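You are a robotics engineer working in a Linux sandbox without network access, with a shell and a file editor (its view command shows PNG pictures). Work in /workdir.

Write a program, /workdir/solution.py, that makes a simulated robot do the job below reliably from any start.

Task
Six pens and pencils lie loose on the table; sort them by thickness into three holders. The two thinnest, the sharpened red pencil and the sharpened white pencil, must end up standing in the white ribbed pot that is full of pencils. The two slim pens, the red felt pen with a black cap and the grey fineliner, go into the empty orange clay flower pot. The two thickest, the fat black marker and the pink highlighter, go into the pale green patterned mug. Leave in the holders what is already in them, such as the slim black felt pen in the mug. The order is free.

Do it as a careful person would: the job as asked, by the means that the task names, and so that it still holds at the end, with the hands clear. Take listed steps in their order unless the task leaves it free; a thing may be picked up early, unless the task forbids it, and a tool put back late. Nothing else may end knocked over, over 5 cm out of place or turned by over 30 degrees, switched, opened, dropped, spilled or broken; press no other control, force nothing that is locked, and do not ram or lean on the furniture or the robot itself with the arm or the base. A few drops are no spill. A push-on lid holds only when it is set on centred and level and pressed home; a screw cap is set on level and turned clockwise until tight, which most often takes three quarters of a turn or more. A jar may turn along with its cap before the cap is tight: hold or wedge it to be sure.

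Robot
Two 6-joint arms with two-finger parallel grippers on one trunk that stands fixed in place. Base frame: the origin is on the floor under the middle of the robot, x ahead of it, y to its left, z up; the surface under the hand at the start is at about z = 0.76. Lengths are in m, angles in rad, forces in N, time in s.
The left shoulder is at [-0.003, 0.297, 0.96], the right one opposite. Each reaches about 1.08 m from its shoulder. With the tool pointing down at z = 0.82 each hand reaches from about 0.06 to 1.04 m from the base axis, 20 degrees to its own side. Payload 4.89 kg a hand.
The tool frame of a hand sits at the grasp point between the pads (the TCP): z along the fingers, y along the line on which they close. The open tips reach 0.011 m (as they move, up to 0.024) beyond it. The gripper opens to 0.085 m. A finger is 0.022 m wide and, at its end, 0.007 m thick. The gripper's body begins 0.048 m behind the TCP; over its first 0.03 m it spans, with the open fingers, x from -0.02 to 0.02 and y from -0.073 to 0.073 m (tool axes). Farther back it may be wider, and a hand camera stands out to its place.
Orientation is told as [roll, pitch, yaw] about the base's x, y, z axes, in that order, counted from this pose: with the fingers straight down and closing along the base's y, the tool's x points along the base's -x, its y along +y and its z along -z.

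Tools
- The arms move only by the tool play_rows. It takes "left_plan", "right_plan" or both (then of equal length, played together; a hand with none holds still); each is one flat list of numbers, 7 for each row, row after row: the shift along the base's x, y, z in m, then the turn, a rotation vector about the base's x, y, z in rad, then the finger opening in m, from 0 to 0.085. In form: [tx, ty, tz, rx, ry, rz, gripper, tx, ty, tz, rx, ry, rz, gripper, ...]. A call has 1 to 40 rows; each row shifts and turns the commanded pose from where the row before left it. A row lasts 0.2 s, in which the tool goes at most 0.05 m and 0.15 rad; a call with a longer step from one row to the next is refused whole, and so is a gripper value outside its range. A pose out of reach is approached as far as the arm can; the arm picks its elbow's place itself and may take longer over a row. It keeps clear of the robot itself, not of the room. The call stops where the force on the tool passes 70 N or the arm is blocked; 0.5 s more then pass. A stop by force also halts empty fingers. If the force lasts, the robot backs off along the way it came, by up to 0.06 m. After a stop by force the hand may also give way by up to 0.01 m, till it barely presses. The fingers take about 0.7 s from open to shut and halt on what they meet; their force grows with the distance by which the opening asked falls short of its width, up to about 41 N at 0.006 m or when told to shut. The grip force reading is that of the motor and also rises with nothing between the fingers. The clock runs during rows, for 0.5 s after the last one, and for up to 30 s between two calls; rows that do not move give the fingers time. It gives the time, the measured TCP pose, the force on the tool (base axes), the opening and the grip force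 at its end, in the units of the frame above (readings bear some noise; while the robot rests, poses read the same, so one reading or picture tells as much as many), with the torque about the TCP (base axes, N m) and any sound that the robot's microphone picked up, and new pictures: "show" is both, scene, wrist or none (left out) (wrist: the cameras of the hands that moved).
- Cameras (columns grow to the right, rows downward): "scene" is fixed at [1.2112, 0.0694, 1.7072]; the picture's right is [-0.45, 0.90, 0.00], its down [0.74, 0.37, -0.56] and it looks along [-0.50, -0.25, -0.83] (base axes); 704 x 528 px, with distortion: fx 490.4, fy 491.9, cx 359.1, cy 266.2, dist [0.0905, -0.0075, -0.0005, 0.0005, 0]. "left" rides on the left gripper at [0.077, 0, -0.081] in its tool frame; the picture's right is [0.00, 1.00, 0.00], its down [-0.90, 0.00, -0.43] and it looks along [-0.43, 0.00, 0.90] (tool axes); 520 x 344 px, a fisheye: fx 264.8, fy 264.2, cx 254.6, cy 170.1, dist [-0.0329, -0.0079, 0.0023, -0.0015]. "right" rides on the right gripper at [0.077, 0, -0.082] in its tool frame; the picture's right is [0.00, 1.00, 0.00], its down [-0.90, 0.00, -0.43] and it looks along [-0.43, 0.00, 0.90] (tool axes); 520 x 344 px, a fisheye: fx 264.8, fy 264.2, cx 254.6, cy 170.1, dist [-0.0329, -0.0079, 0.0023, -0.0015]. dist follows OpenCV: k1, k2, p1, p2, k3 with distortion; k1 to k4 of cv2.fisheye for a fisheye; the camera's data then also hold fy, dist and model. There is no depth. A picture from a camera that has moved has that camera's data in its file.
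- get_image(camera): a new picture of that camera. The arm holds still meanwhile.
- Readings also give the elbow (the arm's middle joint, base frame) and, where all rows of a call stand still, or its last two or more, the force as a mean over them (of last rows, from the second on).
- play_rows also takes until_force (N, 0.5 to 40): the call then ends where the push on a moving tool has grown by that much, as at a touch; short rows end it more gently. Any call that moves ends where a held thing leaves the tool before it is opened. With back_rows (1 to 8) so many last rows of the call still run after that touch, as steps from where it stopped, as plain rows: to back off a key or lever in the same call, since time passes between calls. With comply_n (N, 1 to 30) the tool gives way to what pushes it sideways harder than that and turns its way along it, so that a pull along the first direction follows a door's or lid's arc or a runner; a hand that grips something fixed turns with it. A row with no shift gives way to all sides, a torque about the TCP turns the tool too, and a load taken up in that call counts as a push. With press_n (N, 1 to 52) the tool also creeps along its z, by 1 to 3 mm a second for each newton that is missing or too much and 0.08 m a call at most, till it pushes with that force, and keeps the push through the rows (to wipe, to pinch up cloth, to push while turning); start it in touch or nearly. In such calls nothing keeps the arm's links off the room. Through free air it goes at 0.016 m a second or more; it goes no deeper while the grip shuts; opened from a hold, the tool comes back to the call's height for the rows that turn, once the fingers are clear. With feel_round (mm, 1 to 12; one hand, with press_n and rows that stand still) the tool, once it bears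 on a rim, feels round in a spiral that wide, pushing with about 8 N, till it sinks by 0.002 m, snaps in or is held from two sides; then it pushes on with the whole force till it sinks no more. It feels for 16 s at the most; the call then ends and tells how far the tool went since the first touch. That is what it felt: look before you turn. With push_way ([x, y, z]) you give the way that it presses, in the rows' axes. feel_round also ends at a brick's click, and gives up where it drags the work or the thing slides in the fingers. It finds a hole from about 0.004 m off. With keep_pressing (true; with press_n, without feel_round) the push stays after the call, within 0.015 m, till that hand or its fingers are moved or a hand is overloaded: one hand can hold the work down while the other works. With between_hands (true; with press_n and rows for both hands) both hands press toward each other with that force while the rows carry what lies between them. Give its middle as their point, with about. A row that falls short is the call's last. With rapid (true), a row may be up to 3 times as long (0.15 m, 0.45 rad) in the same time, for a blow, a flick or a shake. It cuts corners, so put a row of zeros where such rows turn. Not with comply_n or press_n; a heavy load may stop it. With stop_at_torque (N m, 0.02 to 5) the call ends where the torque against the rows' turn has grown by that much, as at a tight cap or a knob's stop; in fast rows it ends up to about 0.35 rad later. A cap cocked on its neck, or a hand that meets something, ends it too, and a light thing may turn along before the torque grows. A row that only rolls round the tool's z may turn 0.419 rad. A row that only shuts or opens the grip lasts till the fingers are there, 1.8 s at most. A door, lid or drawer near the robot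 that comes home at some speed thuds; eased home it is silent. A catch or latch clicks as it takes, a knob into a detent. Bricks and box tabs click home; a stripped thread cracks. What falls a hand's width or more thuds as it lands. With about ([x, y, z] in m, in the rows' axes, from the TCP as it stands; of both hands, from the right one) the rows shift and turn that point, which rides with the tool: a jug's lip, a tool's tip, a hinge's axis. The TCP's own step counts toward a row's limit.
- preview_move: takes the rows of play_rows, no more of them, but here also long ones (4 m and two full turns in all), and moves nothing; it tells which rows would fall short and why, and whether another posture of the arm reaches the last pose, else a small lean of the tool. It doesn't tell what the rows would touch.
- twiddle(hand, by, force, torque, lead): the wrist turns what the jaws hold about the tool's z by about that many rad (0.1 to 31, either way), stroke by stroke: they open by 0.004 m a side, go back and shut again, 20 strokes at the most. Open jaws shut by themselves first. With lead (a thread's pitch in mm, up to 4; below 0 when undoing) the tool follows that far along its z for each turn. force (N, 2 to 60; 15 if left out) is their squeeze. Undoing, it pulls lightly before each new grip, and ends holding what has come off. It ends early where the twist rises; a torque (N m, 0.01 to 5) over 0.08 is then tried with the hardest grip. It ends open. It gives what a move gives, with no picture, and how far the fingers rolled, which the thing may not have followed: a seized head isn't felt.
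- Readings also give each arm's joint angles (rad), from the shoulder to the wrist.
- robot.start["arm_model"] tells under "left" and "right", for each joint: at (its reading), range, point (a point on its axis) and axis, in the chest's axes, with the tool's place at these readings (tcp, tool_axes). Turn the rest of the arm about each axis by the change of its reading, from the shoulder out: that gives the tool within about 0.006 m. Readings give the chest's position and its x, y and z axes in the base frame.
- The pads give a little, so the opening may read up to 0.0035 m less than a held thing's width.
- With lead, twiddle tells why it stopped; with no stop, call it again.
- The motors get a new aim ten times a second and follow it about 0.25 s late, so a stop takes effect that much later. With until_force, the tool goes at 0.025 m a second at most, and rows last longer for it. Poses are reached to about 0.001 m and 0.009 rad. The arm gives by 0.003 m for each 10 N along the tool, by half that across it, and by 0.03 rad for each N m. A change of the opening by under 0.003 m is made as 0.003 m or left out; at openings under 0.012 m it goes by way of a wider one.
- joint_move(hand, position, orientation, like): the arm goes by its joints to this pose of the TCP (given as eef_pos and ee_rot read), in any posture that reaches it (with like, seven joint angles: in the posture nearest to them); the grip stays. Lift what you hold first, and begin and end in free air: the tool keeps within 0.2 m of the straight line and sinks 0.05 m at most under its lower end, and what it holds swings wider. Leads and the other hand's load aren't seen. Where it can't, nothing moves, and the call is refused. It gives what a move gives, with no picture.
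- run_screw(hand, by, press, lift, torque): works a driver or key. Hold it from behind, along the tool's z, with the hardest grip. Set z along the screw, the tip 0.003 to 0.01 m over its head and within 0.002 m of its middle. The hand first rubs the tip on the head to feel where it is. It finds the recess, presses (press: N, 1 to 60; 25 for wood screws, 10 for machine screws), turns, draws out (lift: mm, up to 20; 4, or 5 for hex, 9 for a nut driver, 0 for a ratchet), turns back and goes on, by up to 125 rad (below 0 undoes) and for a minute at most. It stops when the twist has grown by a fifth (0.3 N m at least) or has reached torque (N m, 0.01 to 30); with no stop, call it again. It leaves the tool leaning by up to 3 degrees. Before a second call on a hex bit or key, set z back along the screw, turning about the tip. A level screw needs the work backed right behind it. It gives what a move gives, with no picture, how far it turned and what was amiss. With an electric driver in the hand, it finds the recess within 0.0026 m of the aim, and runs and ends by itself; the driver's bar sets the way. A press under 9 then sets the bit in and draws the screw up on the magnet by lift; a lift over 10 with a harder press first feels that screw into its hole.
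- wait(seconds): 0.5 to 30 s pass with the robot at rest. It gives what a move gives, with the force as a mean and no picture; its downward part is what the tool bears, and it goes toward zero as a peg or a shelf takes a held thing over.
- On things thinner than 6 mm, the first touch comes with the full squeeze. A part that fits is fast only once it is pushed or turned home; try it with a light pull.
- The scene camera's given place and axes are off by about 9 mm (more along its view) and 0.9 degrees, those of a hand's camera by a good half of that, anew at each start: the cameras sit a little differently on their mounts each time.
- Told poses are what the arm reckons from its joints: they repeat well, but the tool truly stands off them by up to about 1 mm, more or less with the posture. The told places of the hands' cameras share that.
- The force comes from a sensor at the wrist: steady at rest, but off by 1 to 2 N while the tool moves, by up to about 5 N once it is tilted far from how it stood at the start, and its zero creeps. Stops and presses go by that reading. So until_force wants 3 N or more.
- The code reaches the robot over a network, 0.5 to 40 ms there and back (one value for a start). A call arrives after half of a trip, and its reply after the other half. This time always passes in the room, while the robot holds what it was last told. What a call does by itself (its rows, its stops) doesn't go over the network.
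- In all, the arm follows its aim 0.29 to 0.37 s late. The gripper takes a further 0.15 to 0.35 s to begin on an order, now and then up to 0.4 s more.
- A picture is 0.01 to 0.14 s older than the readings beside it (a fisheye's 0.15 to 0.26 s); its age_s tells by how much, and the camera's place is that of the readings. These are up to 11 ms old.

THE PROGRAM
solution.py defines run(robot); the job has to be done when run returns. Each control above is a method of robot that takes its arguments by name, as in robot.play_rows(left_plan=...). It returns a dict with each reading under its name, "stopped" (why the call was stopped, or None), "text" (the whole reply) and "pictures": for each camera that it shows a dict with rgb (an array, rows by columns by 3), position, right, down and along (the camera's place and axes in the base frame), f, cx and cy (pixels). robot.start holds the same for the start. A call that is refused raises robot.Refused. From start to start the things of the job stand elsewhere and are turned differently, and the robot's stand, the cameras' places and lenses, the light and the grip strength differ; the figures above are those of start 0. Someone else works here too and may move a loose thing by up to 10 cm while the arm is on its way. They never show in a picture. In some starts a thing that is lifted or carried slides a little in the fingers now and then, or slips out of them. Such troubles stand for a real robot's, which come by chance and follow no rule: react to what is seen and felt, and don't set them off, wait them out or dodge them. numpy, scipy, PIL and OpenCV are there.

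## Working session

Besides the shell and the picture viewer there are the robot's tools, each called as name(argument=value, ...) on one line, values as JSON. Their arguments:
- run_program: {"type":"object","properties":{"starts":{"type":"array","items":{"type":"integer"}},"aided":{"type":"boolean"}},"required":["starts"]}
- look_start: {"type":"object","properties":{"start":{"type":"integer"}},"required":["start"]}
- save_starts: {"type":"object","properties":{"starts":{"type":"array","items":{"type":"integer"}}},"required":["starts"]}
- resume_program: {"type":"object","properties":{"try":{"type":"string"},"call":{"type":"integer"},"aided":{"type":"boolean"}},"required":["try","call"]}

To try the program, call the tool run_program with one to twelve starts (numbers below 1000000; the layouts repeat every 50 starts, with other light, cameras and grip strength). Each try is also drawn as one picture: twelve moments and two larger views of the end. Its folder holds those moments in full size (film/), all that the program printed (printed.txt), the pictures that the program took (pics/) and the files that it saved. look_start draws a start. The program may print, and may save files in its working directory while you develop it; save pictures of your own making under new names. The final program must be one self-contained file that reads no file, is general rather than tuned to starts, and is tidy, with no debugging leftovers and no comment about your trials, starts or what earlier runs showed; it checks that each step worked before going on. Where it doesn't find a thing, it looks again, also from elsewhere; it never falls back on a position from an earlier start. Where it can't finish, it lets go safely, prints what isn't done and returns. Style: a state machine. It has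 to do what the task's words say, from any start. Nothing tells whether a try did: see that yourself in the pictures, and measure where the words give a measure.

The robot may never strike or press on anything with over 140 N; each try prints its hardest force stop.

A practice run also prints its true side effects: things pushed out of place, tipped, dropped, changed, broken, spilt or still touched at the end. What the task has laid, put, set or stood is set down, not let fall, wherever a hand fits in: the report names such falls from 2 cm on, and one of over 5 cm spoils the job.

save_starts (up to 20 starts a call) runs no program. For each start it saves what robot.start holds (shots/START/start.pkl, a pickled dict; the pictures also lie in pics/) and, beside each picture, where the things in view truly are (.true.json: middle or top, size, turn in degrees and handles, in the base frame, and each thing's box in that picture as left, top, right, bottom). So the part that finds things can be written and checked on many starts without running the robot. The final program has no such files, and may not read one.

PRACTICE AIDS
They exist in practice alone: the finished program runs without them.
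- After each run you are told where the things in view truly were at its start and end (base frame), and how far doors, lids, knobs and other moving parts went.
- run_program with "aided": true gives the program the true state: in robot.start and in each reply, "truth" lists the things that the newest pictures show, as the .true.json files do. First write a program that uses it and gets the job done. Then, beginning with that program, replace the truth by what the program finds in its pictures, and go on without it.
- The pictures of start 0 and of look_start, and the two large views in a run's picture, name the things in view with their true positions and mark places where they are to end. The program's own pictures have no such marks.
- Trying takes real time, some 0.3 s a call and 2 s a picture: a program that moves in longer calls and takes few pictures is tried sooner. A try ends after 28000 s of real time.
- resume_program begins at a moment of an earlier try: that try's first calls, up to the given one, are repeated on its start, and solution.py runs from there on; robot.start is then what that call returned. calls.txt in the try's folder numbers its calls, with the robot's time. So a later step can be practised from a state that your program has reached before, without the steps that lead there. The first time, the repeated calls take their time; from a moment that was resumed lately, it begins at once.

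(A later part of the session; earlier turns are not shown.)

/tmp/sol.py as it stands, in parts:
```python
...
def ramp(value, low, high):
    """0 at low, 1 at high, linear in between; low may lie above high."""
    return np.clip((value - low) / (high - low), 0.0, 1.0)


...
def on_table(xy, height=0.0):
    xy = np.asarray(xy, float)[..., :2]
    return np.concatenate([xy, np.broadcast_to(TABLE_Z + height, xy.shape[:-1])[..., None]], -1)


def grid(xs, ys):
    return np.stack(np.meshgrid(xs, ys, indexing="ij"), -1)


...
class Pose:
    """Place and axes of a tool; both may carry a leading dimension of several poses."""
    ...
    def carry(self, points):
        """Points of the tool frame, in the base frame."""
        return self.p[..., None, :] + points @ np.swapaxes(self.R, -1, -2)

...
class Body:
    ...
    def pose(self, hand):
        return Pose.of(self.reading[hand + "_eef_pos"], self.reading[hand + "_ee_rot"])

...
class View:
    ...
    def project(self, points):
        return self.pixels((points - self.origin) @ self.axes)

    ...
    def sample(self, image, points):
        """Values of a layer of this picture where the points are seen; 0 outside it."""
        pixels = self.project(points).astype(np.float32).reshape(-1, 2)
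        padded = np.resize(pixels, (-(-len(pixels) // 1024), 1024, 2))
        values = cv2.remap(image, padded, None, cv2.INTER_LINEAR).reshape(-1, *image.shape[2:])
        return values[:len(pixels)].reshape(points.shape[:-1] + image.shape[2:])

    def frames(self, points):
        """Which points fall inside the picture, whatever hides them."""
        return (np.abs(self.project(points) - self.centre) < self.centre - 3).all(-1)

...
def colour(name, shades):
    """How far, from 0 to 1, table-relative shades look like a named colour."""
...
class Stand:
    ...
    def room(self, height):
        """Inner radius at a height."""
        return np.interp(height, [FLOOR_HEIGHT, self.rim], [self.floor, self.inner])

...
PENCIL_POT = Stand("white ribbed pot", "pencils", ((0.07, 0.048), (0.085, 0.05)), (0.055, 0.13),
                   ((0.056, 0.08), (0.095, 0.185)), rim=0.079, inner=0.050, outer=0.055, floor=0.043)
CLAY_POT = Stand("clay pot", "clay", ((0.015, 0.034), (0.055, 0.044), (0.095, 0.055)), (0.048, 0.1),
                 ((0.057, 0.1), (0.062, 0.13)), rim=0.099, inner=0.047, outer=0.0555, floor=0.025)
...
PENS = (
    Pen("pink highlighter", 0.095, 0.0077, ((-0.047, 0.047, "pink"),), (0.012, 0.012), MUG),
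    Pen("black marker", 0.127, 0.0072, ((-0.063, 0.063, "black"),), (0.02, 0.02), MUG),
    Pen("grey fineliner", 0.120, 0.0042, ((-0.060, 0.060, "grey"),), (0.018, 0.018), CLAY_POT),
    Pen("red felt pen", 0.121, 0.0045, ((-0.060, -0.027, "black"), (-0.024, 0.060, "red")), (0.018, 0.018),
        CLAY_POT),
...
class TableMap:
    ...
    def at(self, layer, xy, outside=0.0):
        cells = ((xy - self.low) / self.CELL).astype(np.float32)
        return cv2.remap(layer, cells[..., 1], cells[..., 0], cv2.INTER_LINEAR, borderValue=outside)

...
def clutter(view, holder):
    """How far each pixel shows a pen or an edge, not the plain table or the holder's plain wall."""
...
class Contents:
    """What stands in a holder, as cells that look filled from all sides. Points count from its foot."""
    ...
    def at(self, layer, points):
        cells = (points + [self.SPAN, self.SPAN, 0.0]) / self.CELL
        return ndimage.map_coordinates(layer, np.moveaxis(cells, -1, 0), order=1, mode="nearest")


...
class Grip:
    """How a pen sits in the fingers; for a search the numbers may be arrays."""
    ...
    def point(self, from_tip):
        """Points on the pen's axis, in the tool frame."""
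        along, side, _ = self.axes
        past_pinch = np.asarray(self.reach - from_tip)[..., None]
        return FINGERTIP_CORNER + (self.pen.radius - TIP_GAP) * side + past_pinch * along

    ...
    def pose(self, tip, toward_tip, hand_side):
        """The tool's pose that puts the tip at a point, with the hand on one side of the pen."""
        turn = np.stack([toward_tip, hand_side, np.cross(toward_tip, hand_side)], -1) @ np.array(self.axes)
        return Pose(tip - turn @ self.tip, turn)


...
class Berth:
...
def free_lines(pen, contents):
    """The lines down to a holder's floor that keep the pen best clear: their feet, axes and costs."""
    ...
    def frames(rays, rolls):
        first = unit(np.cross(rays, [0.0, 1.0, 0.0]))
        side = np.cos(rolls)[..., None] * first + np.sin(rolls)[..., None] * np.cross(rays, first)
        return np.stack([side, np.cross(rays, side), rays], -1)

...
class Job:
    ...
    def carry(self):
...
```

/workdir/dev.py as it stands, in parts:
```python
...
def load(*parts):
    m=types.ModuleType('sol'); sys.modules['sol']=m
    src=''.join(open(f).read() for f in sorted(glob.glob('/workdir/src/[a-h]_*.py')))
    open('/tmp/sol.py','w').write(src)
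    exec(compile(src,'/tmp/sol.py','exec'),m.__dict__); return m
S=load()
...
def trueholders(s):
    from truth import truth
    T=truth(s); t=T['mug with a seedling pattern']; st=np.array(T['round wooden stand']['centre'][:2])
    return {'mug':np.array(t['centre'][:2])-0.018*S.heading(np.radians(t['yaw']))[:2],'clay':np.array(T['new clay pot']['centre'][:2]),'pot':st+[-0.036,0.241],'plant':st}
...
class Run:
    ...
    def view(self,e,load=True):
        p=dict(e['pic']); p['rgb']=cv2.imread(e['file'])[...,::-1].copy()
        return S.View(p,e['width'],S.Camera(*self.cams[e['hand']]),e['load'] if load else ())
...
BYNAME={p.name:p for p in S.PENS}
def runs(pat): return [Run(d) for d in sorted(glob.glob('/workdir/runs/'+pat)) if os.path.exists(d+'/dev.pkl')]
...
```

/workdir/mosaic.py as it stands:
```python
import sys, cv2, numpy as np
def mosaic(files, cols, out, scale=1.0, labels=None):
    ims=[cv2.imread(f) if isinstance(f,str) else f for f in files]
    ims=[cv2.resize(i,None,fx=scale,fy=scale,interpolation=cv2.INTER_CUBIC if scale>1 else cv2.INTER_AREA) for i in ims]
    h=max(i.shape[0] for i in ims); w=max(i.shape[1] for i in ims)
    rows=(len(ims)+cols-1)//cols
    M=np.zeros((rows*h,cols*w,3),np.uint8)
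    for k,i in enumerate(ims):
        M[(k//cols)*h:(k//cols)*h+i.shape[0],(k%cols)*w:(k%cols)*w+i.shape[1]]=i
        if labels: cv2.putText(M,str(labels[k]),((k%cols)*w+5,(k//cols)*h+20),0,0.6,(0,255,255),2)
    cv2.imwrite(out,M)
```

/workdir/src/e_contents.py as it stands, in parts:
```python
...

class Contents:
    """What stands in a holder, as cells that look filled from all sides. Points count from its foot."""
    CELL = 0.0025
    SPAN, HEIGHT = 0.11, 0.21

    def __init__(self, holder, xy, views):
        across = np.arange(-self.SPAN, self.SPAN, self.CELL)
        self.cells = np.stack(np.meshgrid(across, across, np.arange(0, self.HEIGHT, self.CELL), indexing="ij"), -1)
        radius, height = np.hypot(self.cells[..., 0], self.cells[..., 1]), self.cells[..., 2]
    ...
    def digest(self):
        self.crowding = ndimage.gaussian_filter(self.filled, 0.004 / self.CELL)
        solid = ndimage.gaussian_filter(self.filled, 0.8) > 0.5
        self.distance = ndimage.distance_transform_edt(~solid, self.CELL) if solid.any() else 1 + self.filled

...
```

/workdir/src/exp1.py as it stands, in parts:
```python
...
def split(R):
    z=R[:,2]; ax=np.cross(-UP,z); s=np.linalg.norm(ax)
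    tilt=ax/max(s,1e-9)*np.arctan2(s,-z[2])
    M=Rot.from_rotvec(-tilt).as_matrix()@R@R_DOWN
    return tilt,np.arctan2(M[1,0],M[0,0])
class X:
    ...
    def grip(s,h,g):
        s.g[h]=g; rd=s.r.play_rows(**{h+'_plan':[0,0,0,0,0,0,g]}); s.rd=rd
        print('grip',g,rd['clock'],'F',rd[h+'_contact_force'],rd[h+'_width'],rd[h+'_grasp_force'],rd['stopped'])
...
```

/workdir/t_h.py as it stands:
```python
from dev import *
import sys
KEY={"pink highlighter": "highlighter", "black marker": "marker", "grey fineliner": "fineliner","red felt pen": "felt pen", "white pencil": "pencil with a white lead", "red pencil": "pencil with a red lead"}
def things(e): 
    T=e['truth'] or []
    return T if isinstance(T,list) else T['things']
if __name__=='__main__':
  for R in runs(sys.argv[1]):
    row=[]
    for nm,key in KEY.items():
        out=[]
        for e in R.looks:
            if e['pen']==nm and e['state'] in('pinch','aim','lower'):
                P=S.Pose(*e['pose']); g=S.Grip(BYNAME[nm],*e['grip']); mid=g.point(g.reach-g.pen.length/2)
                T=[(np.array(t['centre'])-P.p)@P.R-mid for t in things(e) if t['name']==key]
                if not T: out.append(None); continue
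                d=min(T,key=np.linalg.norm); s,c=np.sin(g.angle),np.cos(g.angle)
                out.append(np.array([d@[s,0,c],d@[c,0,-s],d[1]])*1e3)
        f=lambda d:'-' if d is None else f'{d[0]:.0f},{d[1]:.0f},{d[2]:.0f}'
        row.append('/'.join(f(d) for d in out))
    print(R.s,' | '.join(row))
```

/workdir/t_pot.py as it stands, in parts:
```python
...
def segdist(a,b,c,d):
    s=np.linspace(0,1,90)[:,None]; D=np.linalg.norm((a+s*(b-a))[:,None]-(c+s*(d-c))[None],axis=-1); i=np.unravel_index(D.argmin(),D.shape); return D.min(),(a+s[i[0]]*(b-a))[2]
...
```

```bash
cd /workdir; cat > t_hull.py <<'E'
from dev import *
SEG=pickle.load(open('potseg2.pkl','rb'))
def potviews(R):
    out=[]
    for st,pen in (('choose','white pencil'),('confirm','white pencil'),('confirm','red pencil')):
        L=[e for e in R.looks if e['state']==st and e['pen']==pen][:5]
        out.append([R.view(e) for e in L])
    xy=[e for e in R.looks if e['state']=='aim' and e['pen']=='white pencil'][0]['stands']['white ribbed pot']
    return out,xy
def slices(C,layer,off,zs=(0.012,0.03,0.05,0.079,0.11),scale=1):
    ims=[]
    for z in zs:
        g=S.grid(np.arange(-.06,.06,.0005),np.arange(-.06,.06,.0005)); P=np.concatenate([g,np.full(g.shape[:2]+(1,),z)],-1)
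        v=C.at(layer,P-np.r_[off,0]).T[::-1]; im=cv2.cvtColor((255*(1-np.clip(v*scale,0,1))).astype(np.uint8),cv2.COLOR_GRAY2BGR)
        f=lambda p:(int(120+p[0]*2000),int(120-p[1]*2000))
        cv2.circle(im,(120,120),int(2000*S.PENCIL_POT.room(z)),(255,0,0),1)
        for k,(a,b) in SEG.items():
            s=(z-a[2])/(b[2]-a[2])
            if -0.02<s<1: cv2.circle(im,f(a+s*(b-a)),7,(0,0,255),1)
        ims.append(im)
    return ims
if __name__=='__main__':
    ims=[]
    for pat in sys.argv[1:]:
        R=runs(pat)[0]; V,xy=potviews(R); o=trueholders(R.s%50)['pot']
        for v in V[:2]:
            C=S.Contents(S.PENCIL_POT,xy,v); ims+=slices(C,C.filled,xy-o)
    mosaic(ims,5,'v/x.png',1)
E
python t_hull.py 009_start5 011_start627
```

```text
(no output)
```

View /workdir/v/x.png

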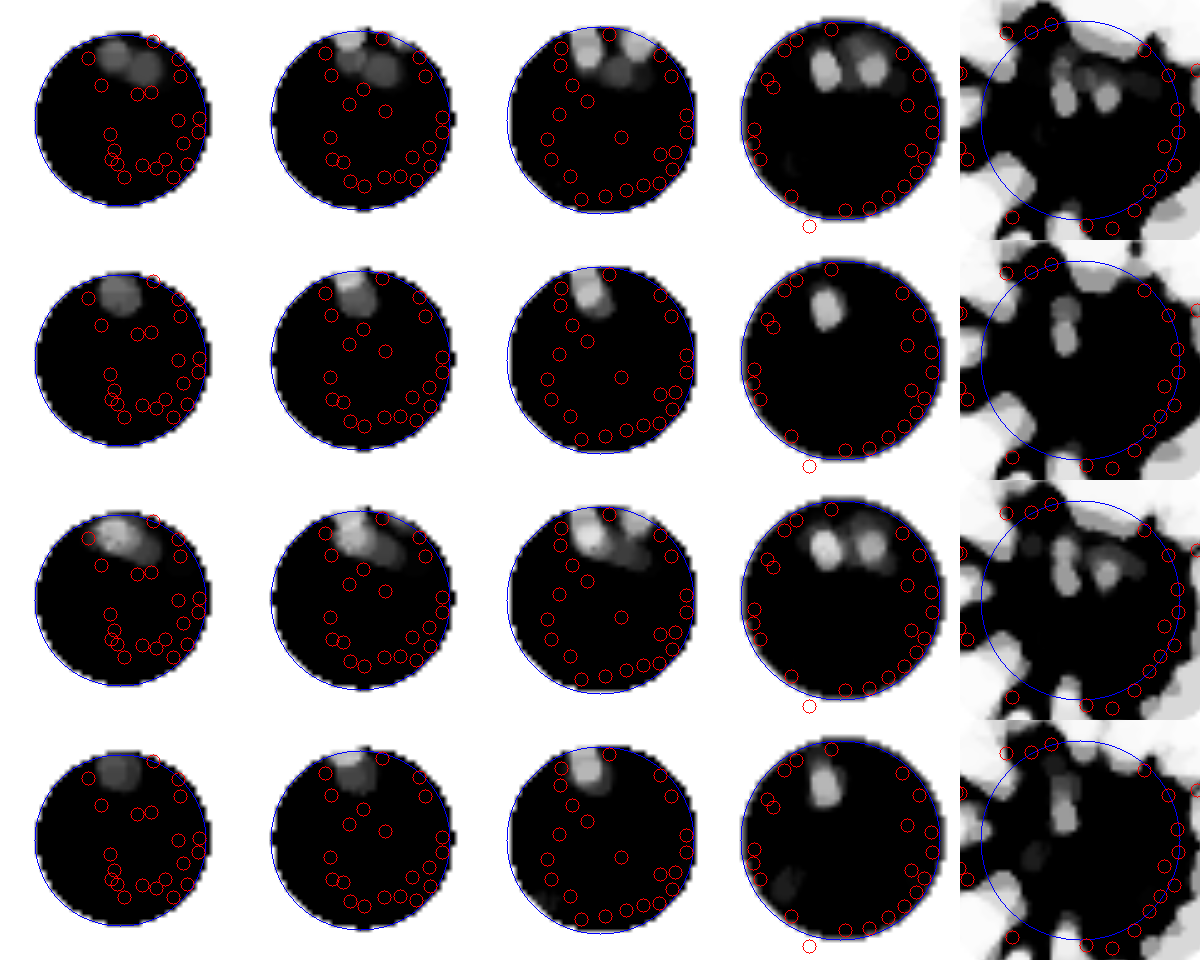

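```bash
cd /workdir; cat > t_x.py <<'E'
from t_hull import *
ims=[]
for pat in sys.argv[1:]:
    R=runs(pat)[0]; V,xy=potviews(R); a=[];b=[]
    for v in V[0]:
        c=v.project(S.on_table(xy,0.06)); cut=lambda im:cv2.resize(cv2.getRectSubPix(im,(140,140),(float(c[0]),float(c[1]))),None,fx=2,fy=2,interpolation=cv2.INTER_CUBIC)
        a.append((255*(cut(bgr(v))/255)**0.5).astype(np.uint8)); b.append(cv2.cvtColor(cut((255*(1-S.clutter(v,S.PENCIL_POT))).astype(np.uint8)),cv2.COLOR_GRAY2BGR))
    ims+=a+b
mosaic(ims,5,'v/x.png',1)
E
python t_x.py 009_start5 011_start627
```

```text
(no output)
```

View /workdir/v/x.png

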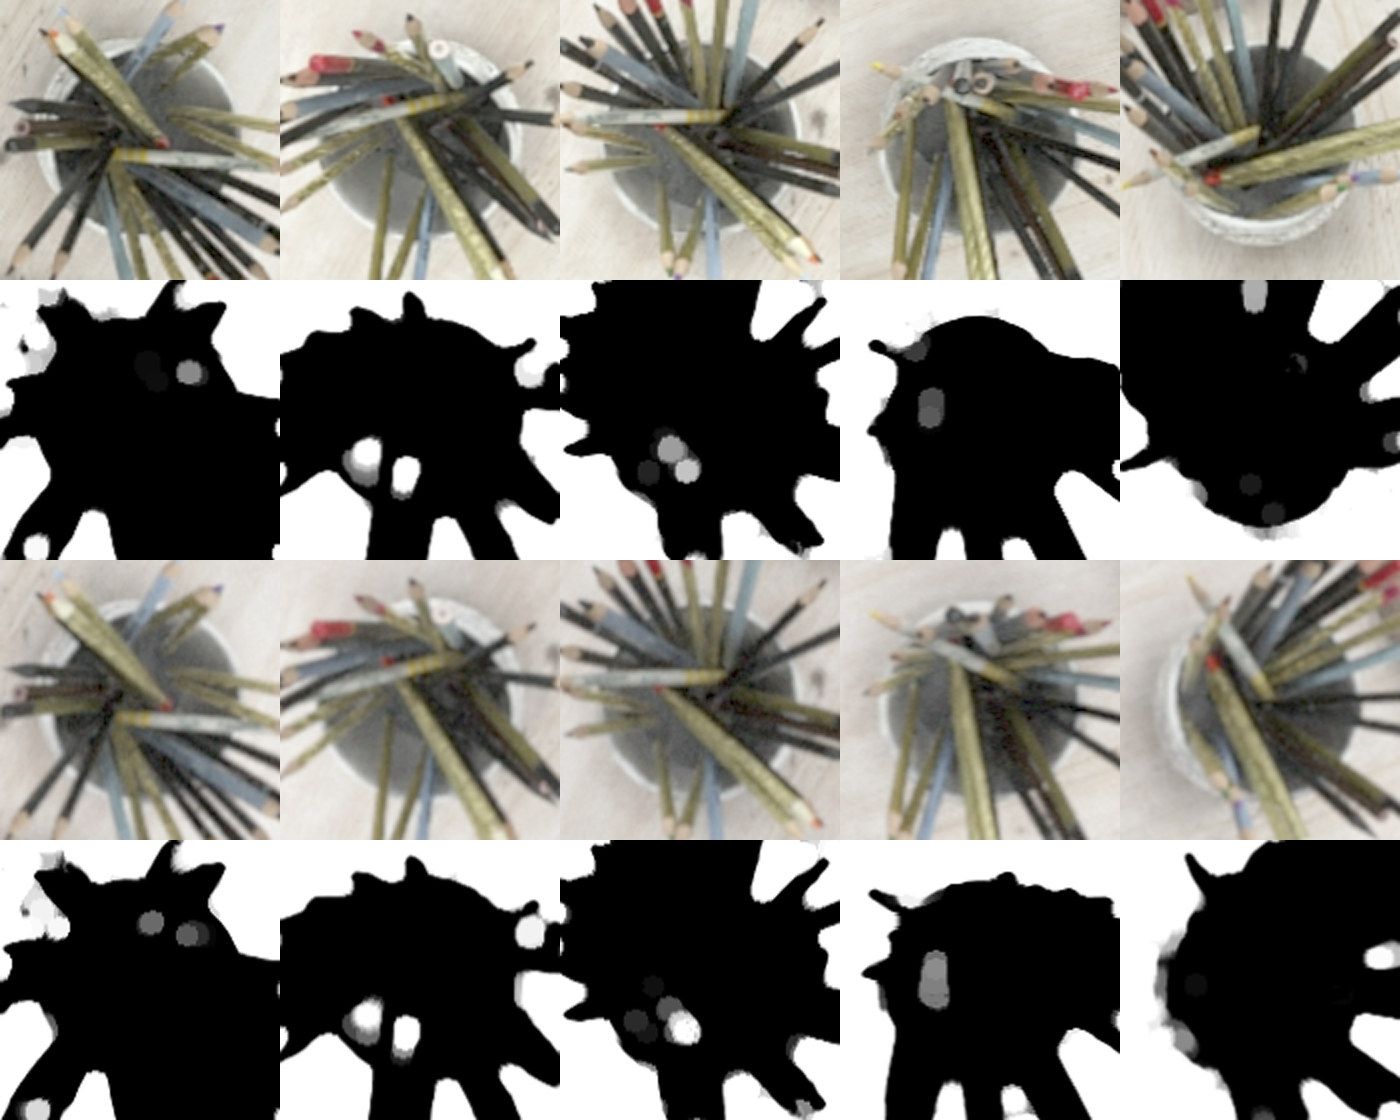

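```bash
cd /workdir; cat > t_x.py <<'E'
from t_hull import *
from scipy import ndimage
ims=[]
for pat in sys.argv[1:]:
    R=runs(pat)[0]; V,xy=potviews(R)
    for v in V[0][1:3]:
        c=v.project(S.on_table(xy,0.06)); cut=lambda im:cv2.resize(cv2.getRectSubPix(im,(140,140),(float(c[0]),float(c[1]))),None,fx=2,fy=2,interpolation=cv2.INTER_CUBIC)
        col=lambda a,lo,hi:cut(cv2.applyColorMap((255*S.ramp(a,lo,hi)).astype(np.uint8),cv2.COLORMAP_TURBO))
        l,r,b=np.moveaxis(v.shades,-1,0)
        k=cv2.getStructuringElement(cv2.MORPH_ELLIPSE,(15,15))
        ims+=[(255*(cut(bgr(v))/255)**0.5).astype(np.uint8),col(l,-3,0),col(r,-.3,.3),col(b,-.3,.3),col(cv2.morphologyEx(np.ascontiguousarray(l),cv2.MORPH_BLACKHAT,k),0,1)]
mosaic(ims,5,'v/x.png',1)
E
python t_x.py 009_start5 011_start627
```

```text
(no output)
```

View /workdir/v/x.png

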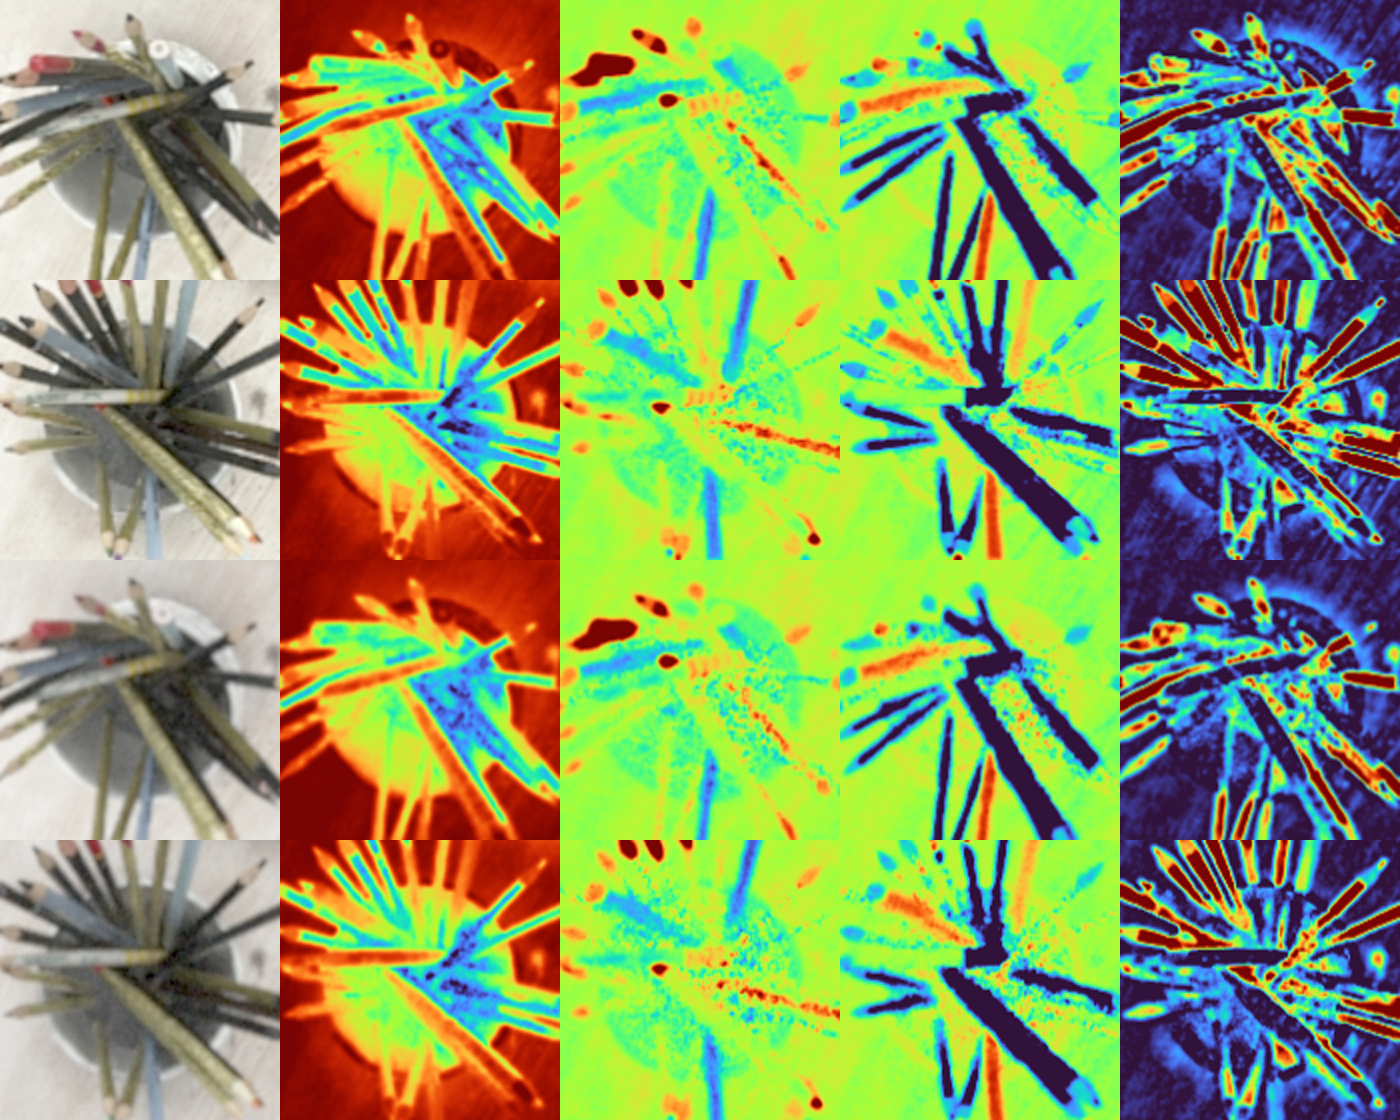

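```bash
cd /workdir; cat > t_x.py <<'E'
from t_hull import *
from scipy import ndimage
from t_pot import segdist
def clutter(view,holder):
    light,red,blue=(np.ascontiguousarray(a) for a in np.moveaxis(cv2.GaussianBlur(view.shades,(0,0),0.7),-1,0))
    k=cv2.getStructuringElement(cv2.MORPH_ELLIPSE,(15,15))
    ramp=S.ramp
    return np.max([ramp(abs(blue-0.01),.07,.15),ramp(abs(red+.03),.12,.2),ramp(cv2.morphologyEx(light,cv2.MORPH_BLACKHAT,k),.3,.55),
       ramp(cv2.morphologyEx(light,cv2.MORPH_TOPHAT,k),.3,.55),ramp(light,-1.8,-2.1)],0).astype(np.float32)
S.clutter=clutter
if __name__=='__main__':
  ims=[]
  for pat in sys.argv[1:]:
    R=runs(pat)[0]; V,xy=potviews(R); a=[];b=[];o=trueholders(R.s%50)['pot']
    for v in V[0]:
        c=v.project(S.on_table(xy,0.06)); cut=lambda im:cv2.resize(cv2.getRectSubPix(im,(120,120),(float(c[0]),float(c[1]))),None,fx=2,fy=2,interpolation=cv2.INTER_CUBIC)
        b.append(cv2.cvtColor(cut((255*(1-S.clutter(v,S.PENCIL_POT))).astype(np.uint8)),cv2.COLOR_GRAY2BGR))
    ims+=b
    for v in V[:2]:
        C=S.Contents(S.PENCIL_POT,xy,v); ims+=slices(C,C.filled,xy-o)
  mosaic(ims,5,'v/x.png',1)
E
python t_x.py 009_start5 011_start627
```

```text
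(no output)
```

View /workdir/v/x.png

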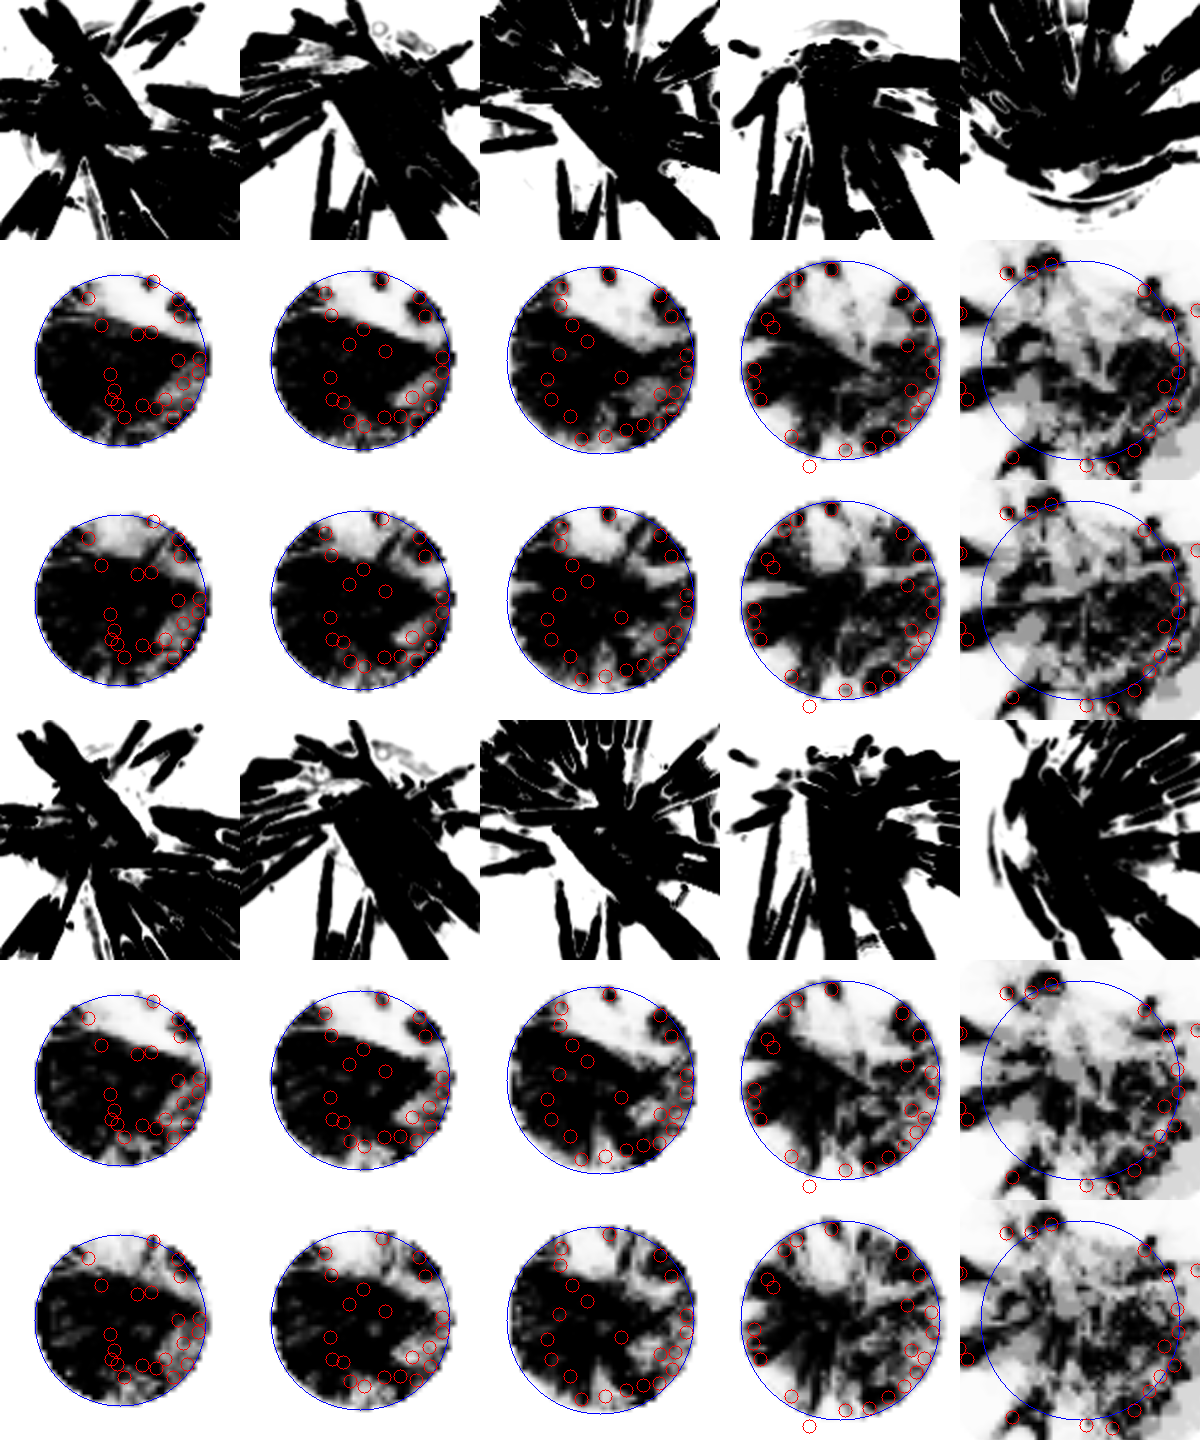

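```bash
cd /workdir; python - <<'E'
s=open('src/e_contents.py').read()
a=s.index('def clutter'); b=s.index('class Contents')
s=s[:a]+'''def disc(size):
    return cv2.getStructuringElement(cv2.MORPH_ELLIPSE, (size, size))


def clutter(view, holder):
    """How far each pixel shows a pen, not the plain table or the holder's plain wall."""
    light, red, blue = cv2.split(cv2.GaussianBlur(view.shades, (0, 0), 0.7))
    tinted = np.maximum(ramp(np.abs(blue - 0.01), 0.07, 0.15), ramp(np.abs(red + 0.03), 0.12, 0.2))
    if holder is CLAY_POT:
        tinted = np.minimum(tinted, 1 - colour("clay", view.shades))
    ridge = np.maximum(*(cv2.morphologyEx(light, kind, disc(15)) for kind in (cv2.MORPH_BLACKHAT, cv2.MORPH_TOPHAT)))
    shown = np.max([tinted, ramp(ridge, 0.3, 0.55), ramp(light, -1.8, -2.1)], 0)
    return cv2.morphologyEx(shown.astype(np.float32), cv2.MORPH_CLOSE, disc(5))


'''+s[b:]
open('src/e_contents.py','w').write(s)
E
cat > t_lines.py <<'E'
from t_hull import *
from t_pot import segdist
def show(L,off,n=0):
    f,u,c=(a[n] for a in L); f=f+np.r_[off,0]
    D=min((*segdist(f,f+u*0.19,*SEG[k]),k) for k in SEG)
    return f"({f[0]*1e3:.0f},{f[1]*1e3:.0f}) t{np.degrees(np.arccos(u[2])):.0f} a{np.degrees(np.arctan2(u[1],u[0])):.0f} c{c:.1f} gap{D[0]*1e3-7:.0f} {D[2].split()[-2][:5] if ' ' in D[2] else D[2]}"
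if __name__=='__main__':
  for R in [R for a in sys.argv[1:] for R in runs(a)]:
    V,xy=potviews(R); o=trueholders(R.s%50)['pot']
    C=[S.Contents(S.PENCIL_POT,xy,v) for v in V[:2]]
    out=[show(S.free_lines(S.PENS[4],C[0]),xy-o),show(S.free_lines(S.PENS[5],C[1]),xy-o)]
    C[1].filled=(C[0].filled+C[1].filled)/2; C[1].digest(); out.append(show(S.free_lines(S.PENS[5],C[1]),xy-o))
    print(R.s,' | '.join(out))
E
python t_lines.py '009*' '010*'
```

```text
1 (12,20) t9 a100 c1.4 gap-1 graph | (-12,28) t9 a40 c5.1 gap-3 viole | (-8,28) t9 a40 c3.6 gap1 viole
10 (12,25) t9 a100 c1.5 gap4 graph | (-4,29) t9 a60 c3.1 gap0 green | (-4,29) t9 a40 c2.6 gap3 green
11 (5,26) t9 a80 c1.5 gap3 green | (13,26) t9 a80 c4.6 gap5 graph | (13,26) t9 a100 c3.3 gap5 graph
12 (13,26) t9 a100 c1.4 gap5 graph | (-11,34) t9 a40 c4.3 gap-3 green | (-7,30) t9 a60 c3.3 gap-1 green
3 (8,25) t9 a80 c1.3 gap4 green | (16,25) t9 a80 c4.6 gap5 graph | (16,25) t9 a100 c3.1 gap5 graph
5 (14,24) t9 a100 c1.4 gap3 graph | (-6,32) t9 a40 c3.5 gap-1 green | (-2,28) t9 a60 c2.8 gap1 green
6 (9,23) t9 a80 c1.3 gap2 graph | (25,15) t19 a120 c5.9 gap-2 blue | (17,19) t14 a100 c3.9 gap-2 blue
7 (9,25) t9 a100 c1.2 gap4 green | (-7,33) t14 a20 c3.7 gap-1 green | (-3,33) t9 a40 c2.7 gap-2 green
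8 (9,21) t9 a100 c1.8 gap0 graph | (13,21) t9 a100 c4.7 gap-0 graph | (13,21) t9 a100 c3.3 gap-0 graph
9 (10,22) t9 a100 c1.3 gap2 graph | (18,22) t9 a100 c5.1 gap2 blue | (14,22) t9 a80 c3.5 gap1 graph
13 (13,25) t9 a100 c1.7 gap4 graph | (-7,33) t9 a40 c3.9 gap-2 green | (-3,33) t9 a40 c3.1 gap-1 green
14 (2,28) t9 a60 c1.5 gap2 green | (14,20) t14 a120 c5.2 gap-1 graph | (14,24) t14 a120 c3.5 gap3 graph
15 (14,23) t9 a100 c1.2 gap2 graph | (-6,31) t9 a40 c3.3 gap0 green | (-6,31) t9 a20 c2.6 gap2 viole
16 (-1,27) t9 a40 c1.6 gap5 green | (7,19) t14 a60 c3.9 gap-0 graph | (11,23) t9 a80 c2.8 gap2 graph
17 (1,29) t9 a40 c1.4 gap3 green | (-11,33) t9 a40 c5.2 gap-2 viole | (-7,33) t9 a40 c3.8 gap-2 green
18 (8,21) t9 a100 c1.7 gap1 graph | (-8,25) t9 a60 c4.6 gap1 blue | (-8,29) t9 a40 c3.5 gap0 viole
19 (2,28) t9 a40 c1.3 gap3 green | (-6,28) t9 a60 c3.0 gap1 green | (-2,28) t9 a60 c2.2 gap1 green
20 (13,24) t9 a100 c1.2 gap3 graph | (-3,28) t9 a60 c3.3 gap1 green | (-3,28) t9 a40 c2.6 gap3 green
```

```bash
cd /workdir; cat > t_h.py <<'E'
from dev import *
import sys,re
KEY={"pink highlighter": "highlighter", "black marker": "marker", "grey fineliner": "fineliner","red felt pen": "felt pen", "white pencil": "pencil with a white lead", "red pencil": "pencil with a red lead"}
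def things(e): 
    T=e['truth'] or []
    return T if isinstance(T,list) else T['things']
def err(e,nm,g=None):
    P=S.Pose(*e['pose']); g=g or S.Grip(BYNAME[nm],*e['grip']); mid=g.point(g.pen.length/2)
    T=[(np.array(t['centre'])-P.p)@P.R-mid for t in things(e) if t['name']==KEY[nm]]
    if not T: return None
    d=min(T,key=np.linalg.norm); s,c=np.sin(g.angle),np.cos(g.angle)
    return np.array([d@[s,0,c],d@[c,0,-s],d[1]])*1e3
if __name__=='__main__':
  for R in [R for a in sys.argv[1:] for R in runs(a)]:
    row=[]; tr=open(R.d+'/trace.txt').read()
    for nm in list(KEY)[4:]:
        out=[err(e,nm) for e in R.looks if e['pen']==nm and e['state'] in('pinch','aim','lower') and e['grip']]
        f=lambda d:'-' if d is None else f'{d[0]:.0f},{d[1]:.0f},{d[2]:.1f}'
        row.append(re.findall(f'plan {nm} -> approach \S+ (.*)',tr)[-1]+' '+' / '.join(f(d) for d in out))
    print(R.s,' | '.join(row))
E
python t_h.py '009*' '011*'
```

```text
1 a45 end1 skew0.0 1,-1,-4.1 / 1,-1,-3.2 / 1,-0,-1.9 / 1,1,-1.6 | a45 end1 skew-0.14 0,-1,-7.7 / -0,-0,-7.1 / 0,0,-5.4 / 1,-2,-3.1
10 a45 end0 skew0.0 -2,-0,0.4 / -2,-1,1.0 / -2,-3,-0.2 / -1,-3,-0.5 | a45 end0 skew0.0 -1,-0,1.1 / -2,-1,1.1 / -1,-3,0.0 / -1,-2,-0.0
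11 a45 end1 skew0.0 3,0,-4.6 / 4,0,-3.9 / 3,-0,-3.9 / 3,-0,-4.0 | a55 end1 skew0.0 0,-0,-1.9 / 0,-0,-1.9 / 0,-1,-1.6 / -0,-1,-1.8
12 a45 end1 skew0.0 1,-1,-2.3 / 1,-1,-2.3 / 2,-2,-1.7 / 1,-2,-0.8 | a45 end1 skew0.0 -1,-1,-1.8 / -1,-1,-1.1 / 0,-1,-2.2 / 0,-2,-2.0
3 a65 end1 skew0.0 2,0,-1.2 / 2,-0,-0.9 / 2,-1,-0.3 / 2,-1,-0.6 | a45 end1 skew0.0 1,0,-0.8 / 1,0,-0.9 / 1,-0,-0.2 / 0,-0,-0.4
5 a45 end0 skew0.0 -1,-0,0.9 / -2,-1,0.8 / -1,-1,0.3 / -1,-1,0.8 | a45 end0 skew0.0 -2,-0,0.8 / -1,-1,0.6 / -2,-1,0.9 / -1,-3,-0.0
6 a45 end1 skew0.0 0,-1,-0.3 / 1,-1,-0.4 / 1,-0,-1.3 / 1,0,-1.0 | a45 end1 skew0.0 -0,-0,-0.6 / -1,-1,-0.7 / -0,-1,-0.1 / -1,2,-2.4
7 a45 end0 skew-0.14 -2,-1,-4.8 / -2,-1,-5.7 / -2,-1,-5.6 / -2,-1,-4.9 | a45 end0 skew0.0 -3,0,-2.5 / -3,-0,-2.8 / -4,-1,-2.9 / -3,-1,-1.7
8 a45 end0 skew0.0 -3,-1,-3.5 / -2,-1,-3.8 / -2,-1,-0.8 / -2,-1,-0.2 | a38 end1 skew0.0 -2,-0,-2.4 / -2,-1,-2.2 / -2,-1,-1.4 / -2,-1,-1.2
9 a45 end0 skew0.0 -1,-0,-0.8 / -1,-1,-1.4 / -1,-1,-1.2 / -1,-1,-1.7 | a45 end0 skew0.0 -4,-1,-0.7 / -3,-1,-0.4 / -4,-0,-0.4 / -3,-1,-0.8
121 a45 end0 skew0.0 0,0,-1.9 / 0,-1,-2.1 / -0,0,-0.5 / 0,-0,-0.4 | a45 end0 skew0.0 1,-0,-0.3 / 1,-0,-0.3 / 1,0,-0.7 / 1,-1,-0.4
2222 a38 end1 skew0.14 -1,-2,3.8 / -1,-1,3.7 / -1,-1,4.7 / -1,-1,4.2 | a45 end0 skew0.0 -5,-1,-2.4 / -5,-1,-2.1 / -4,-1,-1.6 / -4,-1,-1.8
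30323 a45 end1 skew0.0 0,-0,1.4 / 0,-1,2.1 / -2,-1,2.7 / -2,-1,2.9 | a45 end0 skew0.0 -2,1,2.6 / -2,1,2.1 / -4,-2,1.9 / -4,-1,2.0
424 a38 end0 skew0.0 -3,-1,1.4 / -4,-1,0.7 / -3,-3,0.7 / -4,-2,0.3 | a45 end1 skew0.0 -1,-0,1.1 / -1,-1,1.5 / -1,-1,0.9 / -1,-1,1.1
500525 a45 end0 skew0.0 -2,-1,-0.5 / -2,-1,-0.7 / -2,-2,-0.3 / -2,-3,-0.3 | a45 end0 skew0.0 -3,-0,-0.6 / -3,-0,-0.5 / -3,-1,-0.3 / -3,-1,-1.1
627 a45 end1 skew0.0 2,-1,0.5 / 3,-0,0.7 / 2,-1,-0.4 / 2,-1,0.2 | a45 end1 skew0.0 3,1,-1.4 / 3,1,-1.1 / 4,-0,-1.4 / 4,0,-0.4
728 a45 end1 skew0.0 1,-1,0.5 / 1,-1,0.4 / 2,0,0.9 / 1,-0,0.5 | a45 end1 skew0.0 2,-0,-1.0 / 3,-0,-0.9 / 2,0,-1.1 / 3,-0,-1.1
9829 a55 end1 skew0.0 2,-1,-1.0 / 2,-0,-0.8 / 2,-1,-0.0 / 2,-0,0.0 | a45 end1 skew0.0 1,0,-1.4 / 1,-1,-1.2 / 2,1,-0.9 / 2,0,-0.7/workdir/t_h.py:19: SyntaxWarning: invalid escape sequence '\S'
  row.append(re.findall(f'plan {nm} -> approach \S+ (.*)',tr)[-1]+' '+' / '.join(f(d) for d in out))
```

```bash
cd /workdir; sed -i "s/re.findall(f'plan/re.findall(rf'plan/" t_h.py; cat > t_x.py <<'E'
from dev import *
ims=[]
for R in runs('009*')[:4]+runs('011*')[:4]:
    for st,k in (('pinch',-1),('aim',0)):
        e=[e for e in R.looks if e['pen']=='white pencil' and e['state']==st][k]; im=cv2.imread(e['file'])
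        ims.append(cv2.resize(im[0:300,195:315],None,fx=1.45,fy=1.45,interpolation=cv2.INTER_CUBIC))
mosaic(ims,8,'v/x.png',1)
E
python t_x.py
```

```text
(no output)
```

View /workdir/v/x.png

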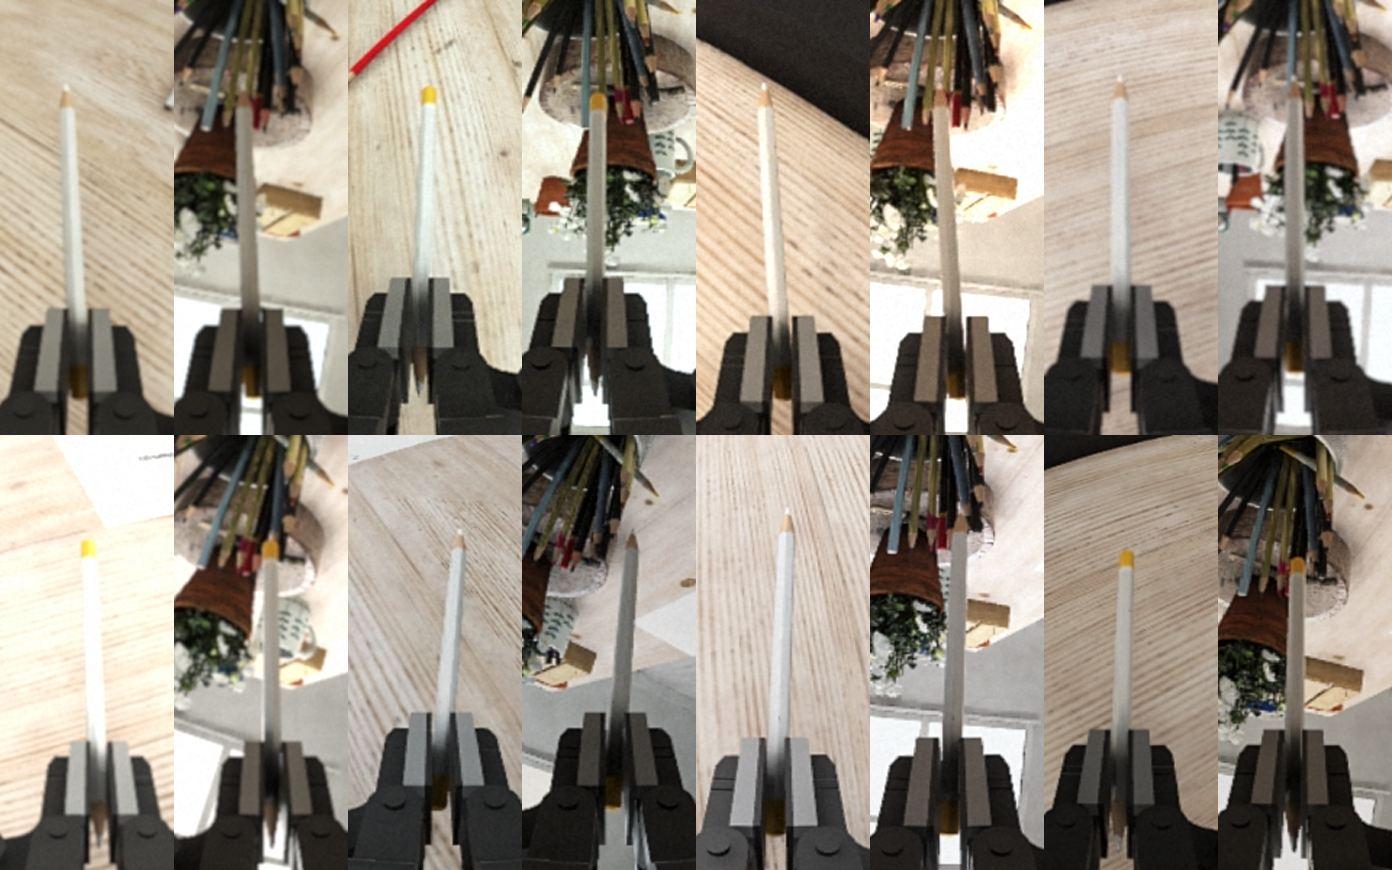

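```bash
cd /workdir; cat > src/g_held.py <<'E'
# ---------------------------------------------------------------------------------- the pen in the fingers

SHADE_WEIGHTS = np.array([1.0, 3.0, 3.0], np.float32)


def unlike(difference, scale):
    """From 0 for equal shades toward 1 for those that differ by well over the scale."""
    return np.tanh(np.linalg.norm(difference * SHADE_WEIGHTS, axis=-1) / scale)


def lanes(view, pose, middles, offsets):
    """The shades beside points of the tool frame, at each of some offsets along its y."""
    return [view.sample(view.shades, pose.carry(middles + [0.0, y, 0.0])) for y in offsets]


def fit_slant(view, pose, grip):
    """Turns a grip sideways until the pen covers a smooth strip of the picture, with an edge on each side."""
    slants, offsets = (part.reshape(-1, 1) for part in np.meshgrid(np.arange(-0.16, 0.16, 0.003),
                                                                   np.arange(-0.002, 0.0021, 0.0004)))
    middles = replace(grip, slant=slants).point(np.linspace(0.018, max(grip.reach - 0.026, 0.03), 30))
    score = 1.0
    for side in (-1, 1):
        inner, outer = lanes(view, pose, middles + offsets[..., None] * [0, 1, 0],
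                             side * (grip.pen.radius + np.array([-0.001, 0.001])))
        score = score * unlike(inner - outer, 1.0).mean(1) * (1 - unlike(np.diff(inner, axis=1), 0.5).mean(1)) ** 2
    best = score > 0.9 * score.max()
    return replace(grip, slant=float(np.mean(slants[best] + offsets[best] / grip.reach)))


class Likeness:
    """The colours along a freshly taken pen, by which it is found again if it gives way in the fingers."""

    def __init__(self, view, pose, grip):
        self.grip = fit_slant(view, pose, grip)
        self.stations = np.arange(-0.006, grip.reach - 0.026, 0.001)
        self.shades, self.stands_out, _ = self.along(view, pose, self.grip)

    def along(self, view, pose, grip):
        """At the stations of a pen so gripped: shades less their median, contrast to the flanks, pixels spanned."""
        middles = grip.point(self.stations)
        left, *inside, right = lanes(view, pose, middles, grip.pen.radius * np.array([-1.5, -0.4, 0.0, 0.4, 1.5]))
        shades = np.mean(inside, 0)
        contrast = np.maximum(unlike(shades - left, 0.5), unlike(shades - right, 0.5))
        points = pose.carry(middles)
        spans = np.linalg.norm(np.gradient(view.project(points), axis=-2), axis=-1) * view.frames(points)
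        return shades, contrast, spans
E
cat > t_x.py <<'E'
from t_h import *
E={}
for R in runs('009*')+runs('011*'):
    for nm in KEY:
        for k,e in enumerate([e for e in R.looks if e['pen']==nm and e['state'] in('pinch','aim')][:3]):
            g=S.Grip(BYNAME[nm],*e['grip']); v=R.view(e); f=S.fit_slant(v,S.Pose(*e['pose']),g); a,b=err(e,nm),err(e,nm,f)
            if a is not None: E.setdefault((nm,k),[]).append((a[2],b[2],R.s))
for k,v in E.items():
    v=np.array(v); print(k,len(v),'before rms %.1f max %.1f  after mean %.1f rms %.1f max %.1f (%d)'%(np.sqrt((v[:,0]**2).mean()),abs(v[:,0]).max(),v[:,1].mean(),np.sqrt((v[:,1]**2).mean()),abs(v[:,1]).max(),v[abs(v[:,1]).argmax(),2]))
E
python t_x.py
```

```text
('pink highlighter', 0) 18 before rms 1.0 max 2.3  after mean -0.3 rms 0.7 max 1.6 (627)
('pink highlighter', 1) 18 before rms 1.0 max 2.2  after mean -0.4 rms 0.7 max 1.7 (627)
('pink highlighter', 2) 18 before rms 1.0 max 1.9  after mean -0.1 rms 0.6 max 1.2 (11)
('black marker', 0) 18 before rms 0.6 max 1.3  after mean -0.1 rms 0.5 max 1.1 (9)
('black marker', 1) 18 before rms 0.6 max 1.3  after mean -0.0 rms 0.6 max 1.1 (9)
('black marker', 2) 18 before rms 0.7 max 1.2  after mean 0.2 rms 0.5 max 1.0 (8)
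('grey fineliner', 0) 18 before rms 0.7 max 1.8  after mean 0.3 rms 0.6 max 1.3 (9)
('grey fineliner', 1) 18 before rms 0.8 max 2.0  after mean 0.2 rms 0.7 max 1.3 (30323)
('grey fineliner', 2) 18 before rms 0.6 max 1.5  after mean 0.1 rms 0.5 max 1.2 (121)
('red felt pen', 0) 18 before rms 0.8 max 1.5  after mean 0.1 rms 0.5 max 1.1 (10)
('red felt pen', 1) 18 before rms 0.8 max 1.4  after mean 0.2 rms 0.5 max 0.9 (1)
('red felt pen', 2) 18 before rms 0.6 max 1.2  after mean 0.0 rms 0.4 max 1.1 (424)
('white pencil', 0) 18 before rms 2.4 max 4.8  after mean -0.9 rms 1.6 max 3.3 (1)
('white pencil', 1) 18 before rms 2.4 max 5.7  after mean -0.8 rms 1.5 max 2.9 (11)
('white pencil', 2) 18 before rms 2.2 max 5.6  after mean -0.7 rms 1.2 max 2.4 (8)
('red pencil', 0) 18 before rms 2.3 max 7.7  after mean -0.5 rms 1.2 max 2.5 (1)
('red pencil', 1) 18 before rms 2.2 max 7.1  after mean -0.5 rms 1.2 max 2.7 (1)
('red pencil', 2) 18 before rms 1.8 max 5.4  after mean -0.8 rms 1.2 max 2.2 (121)
```

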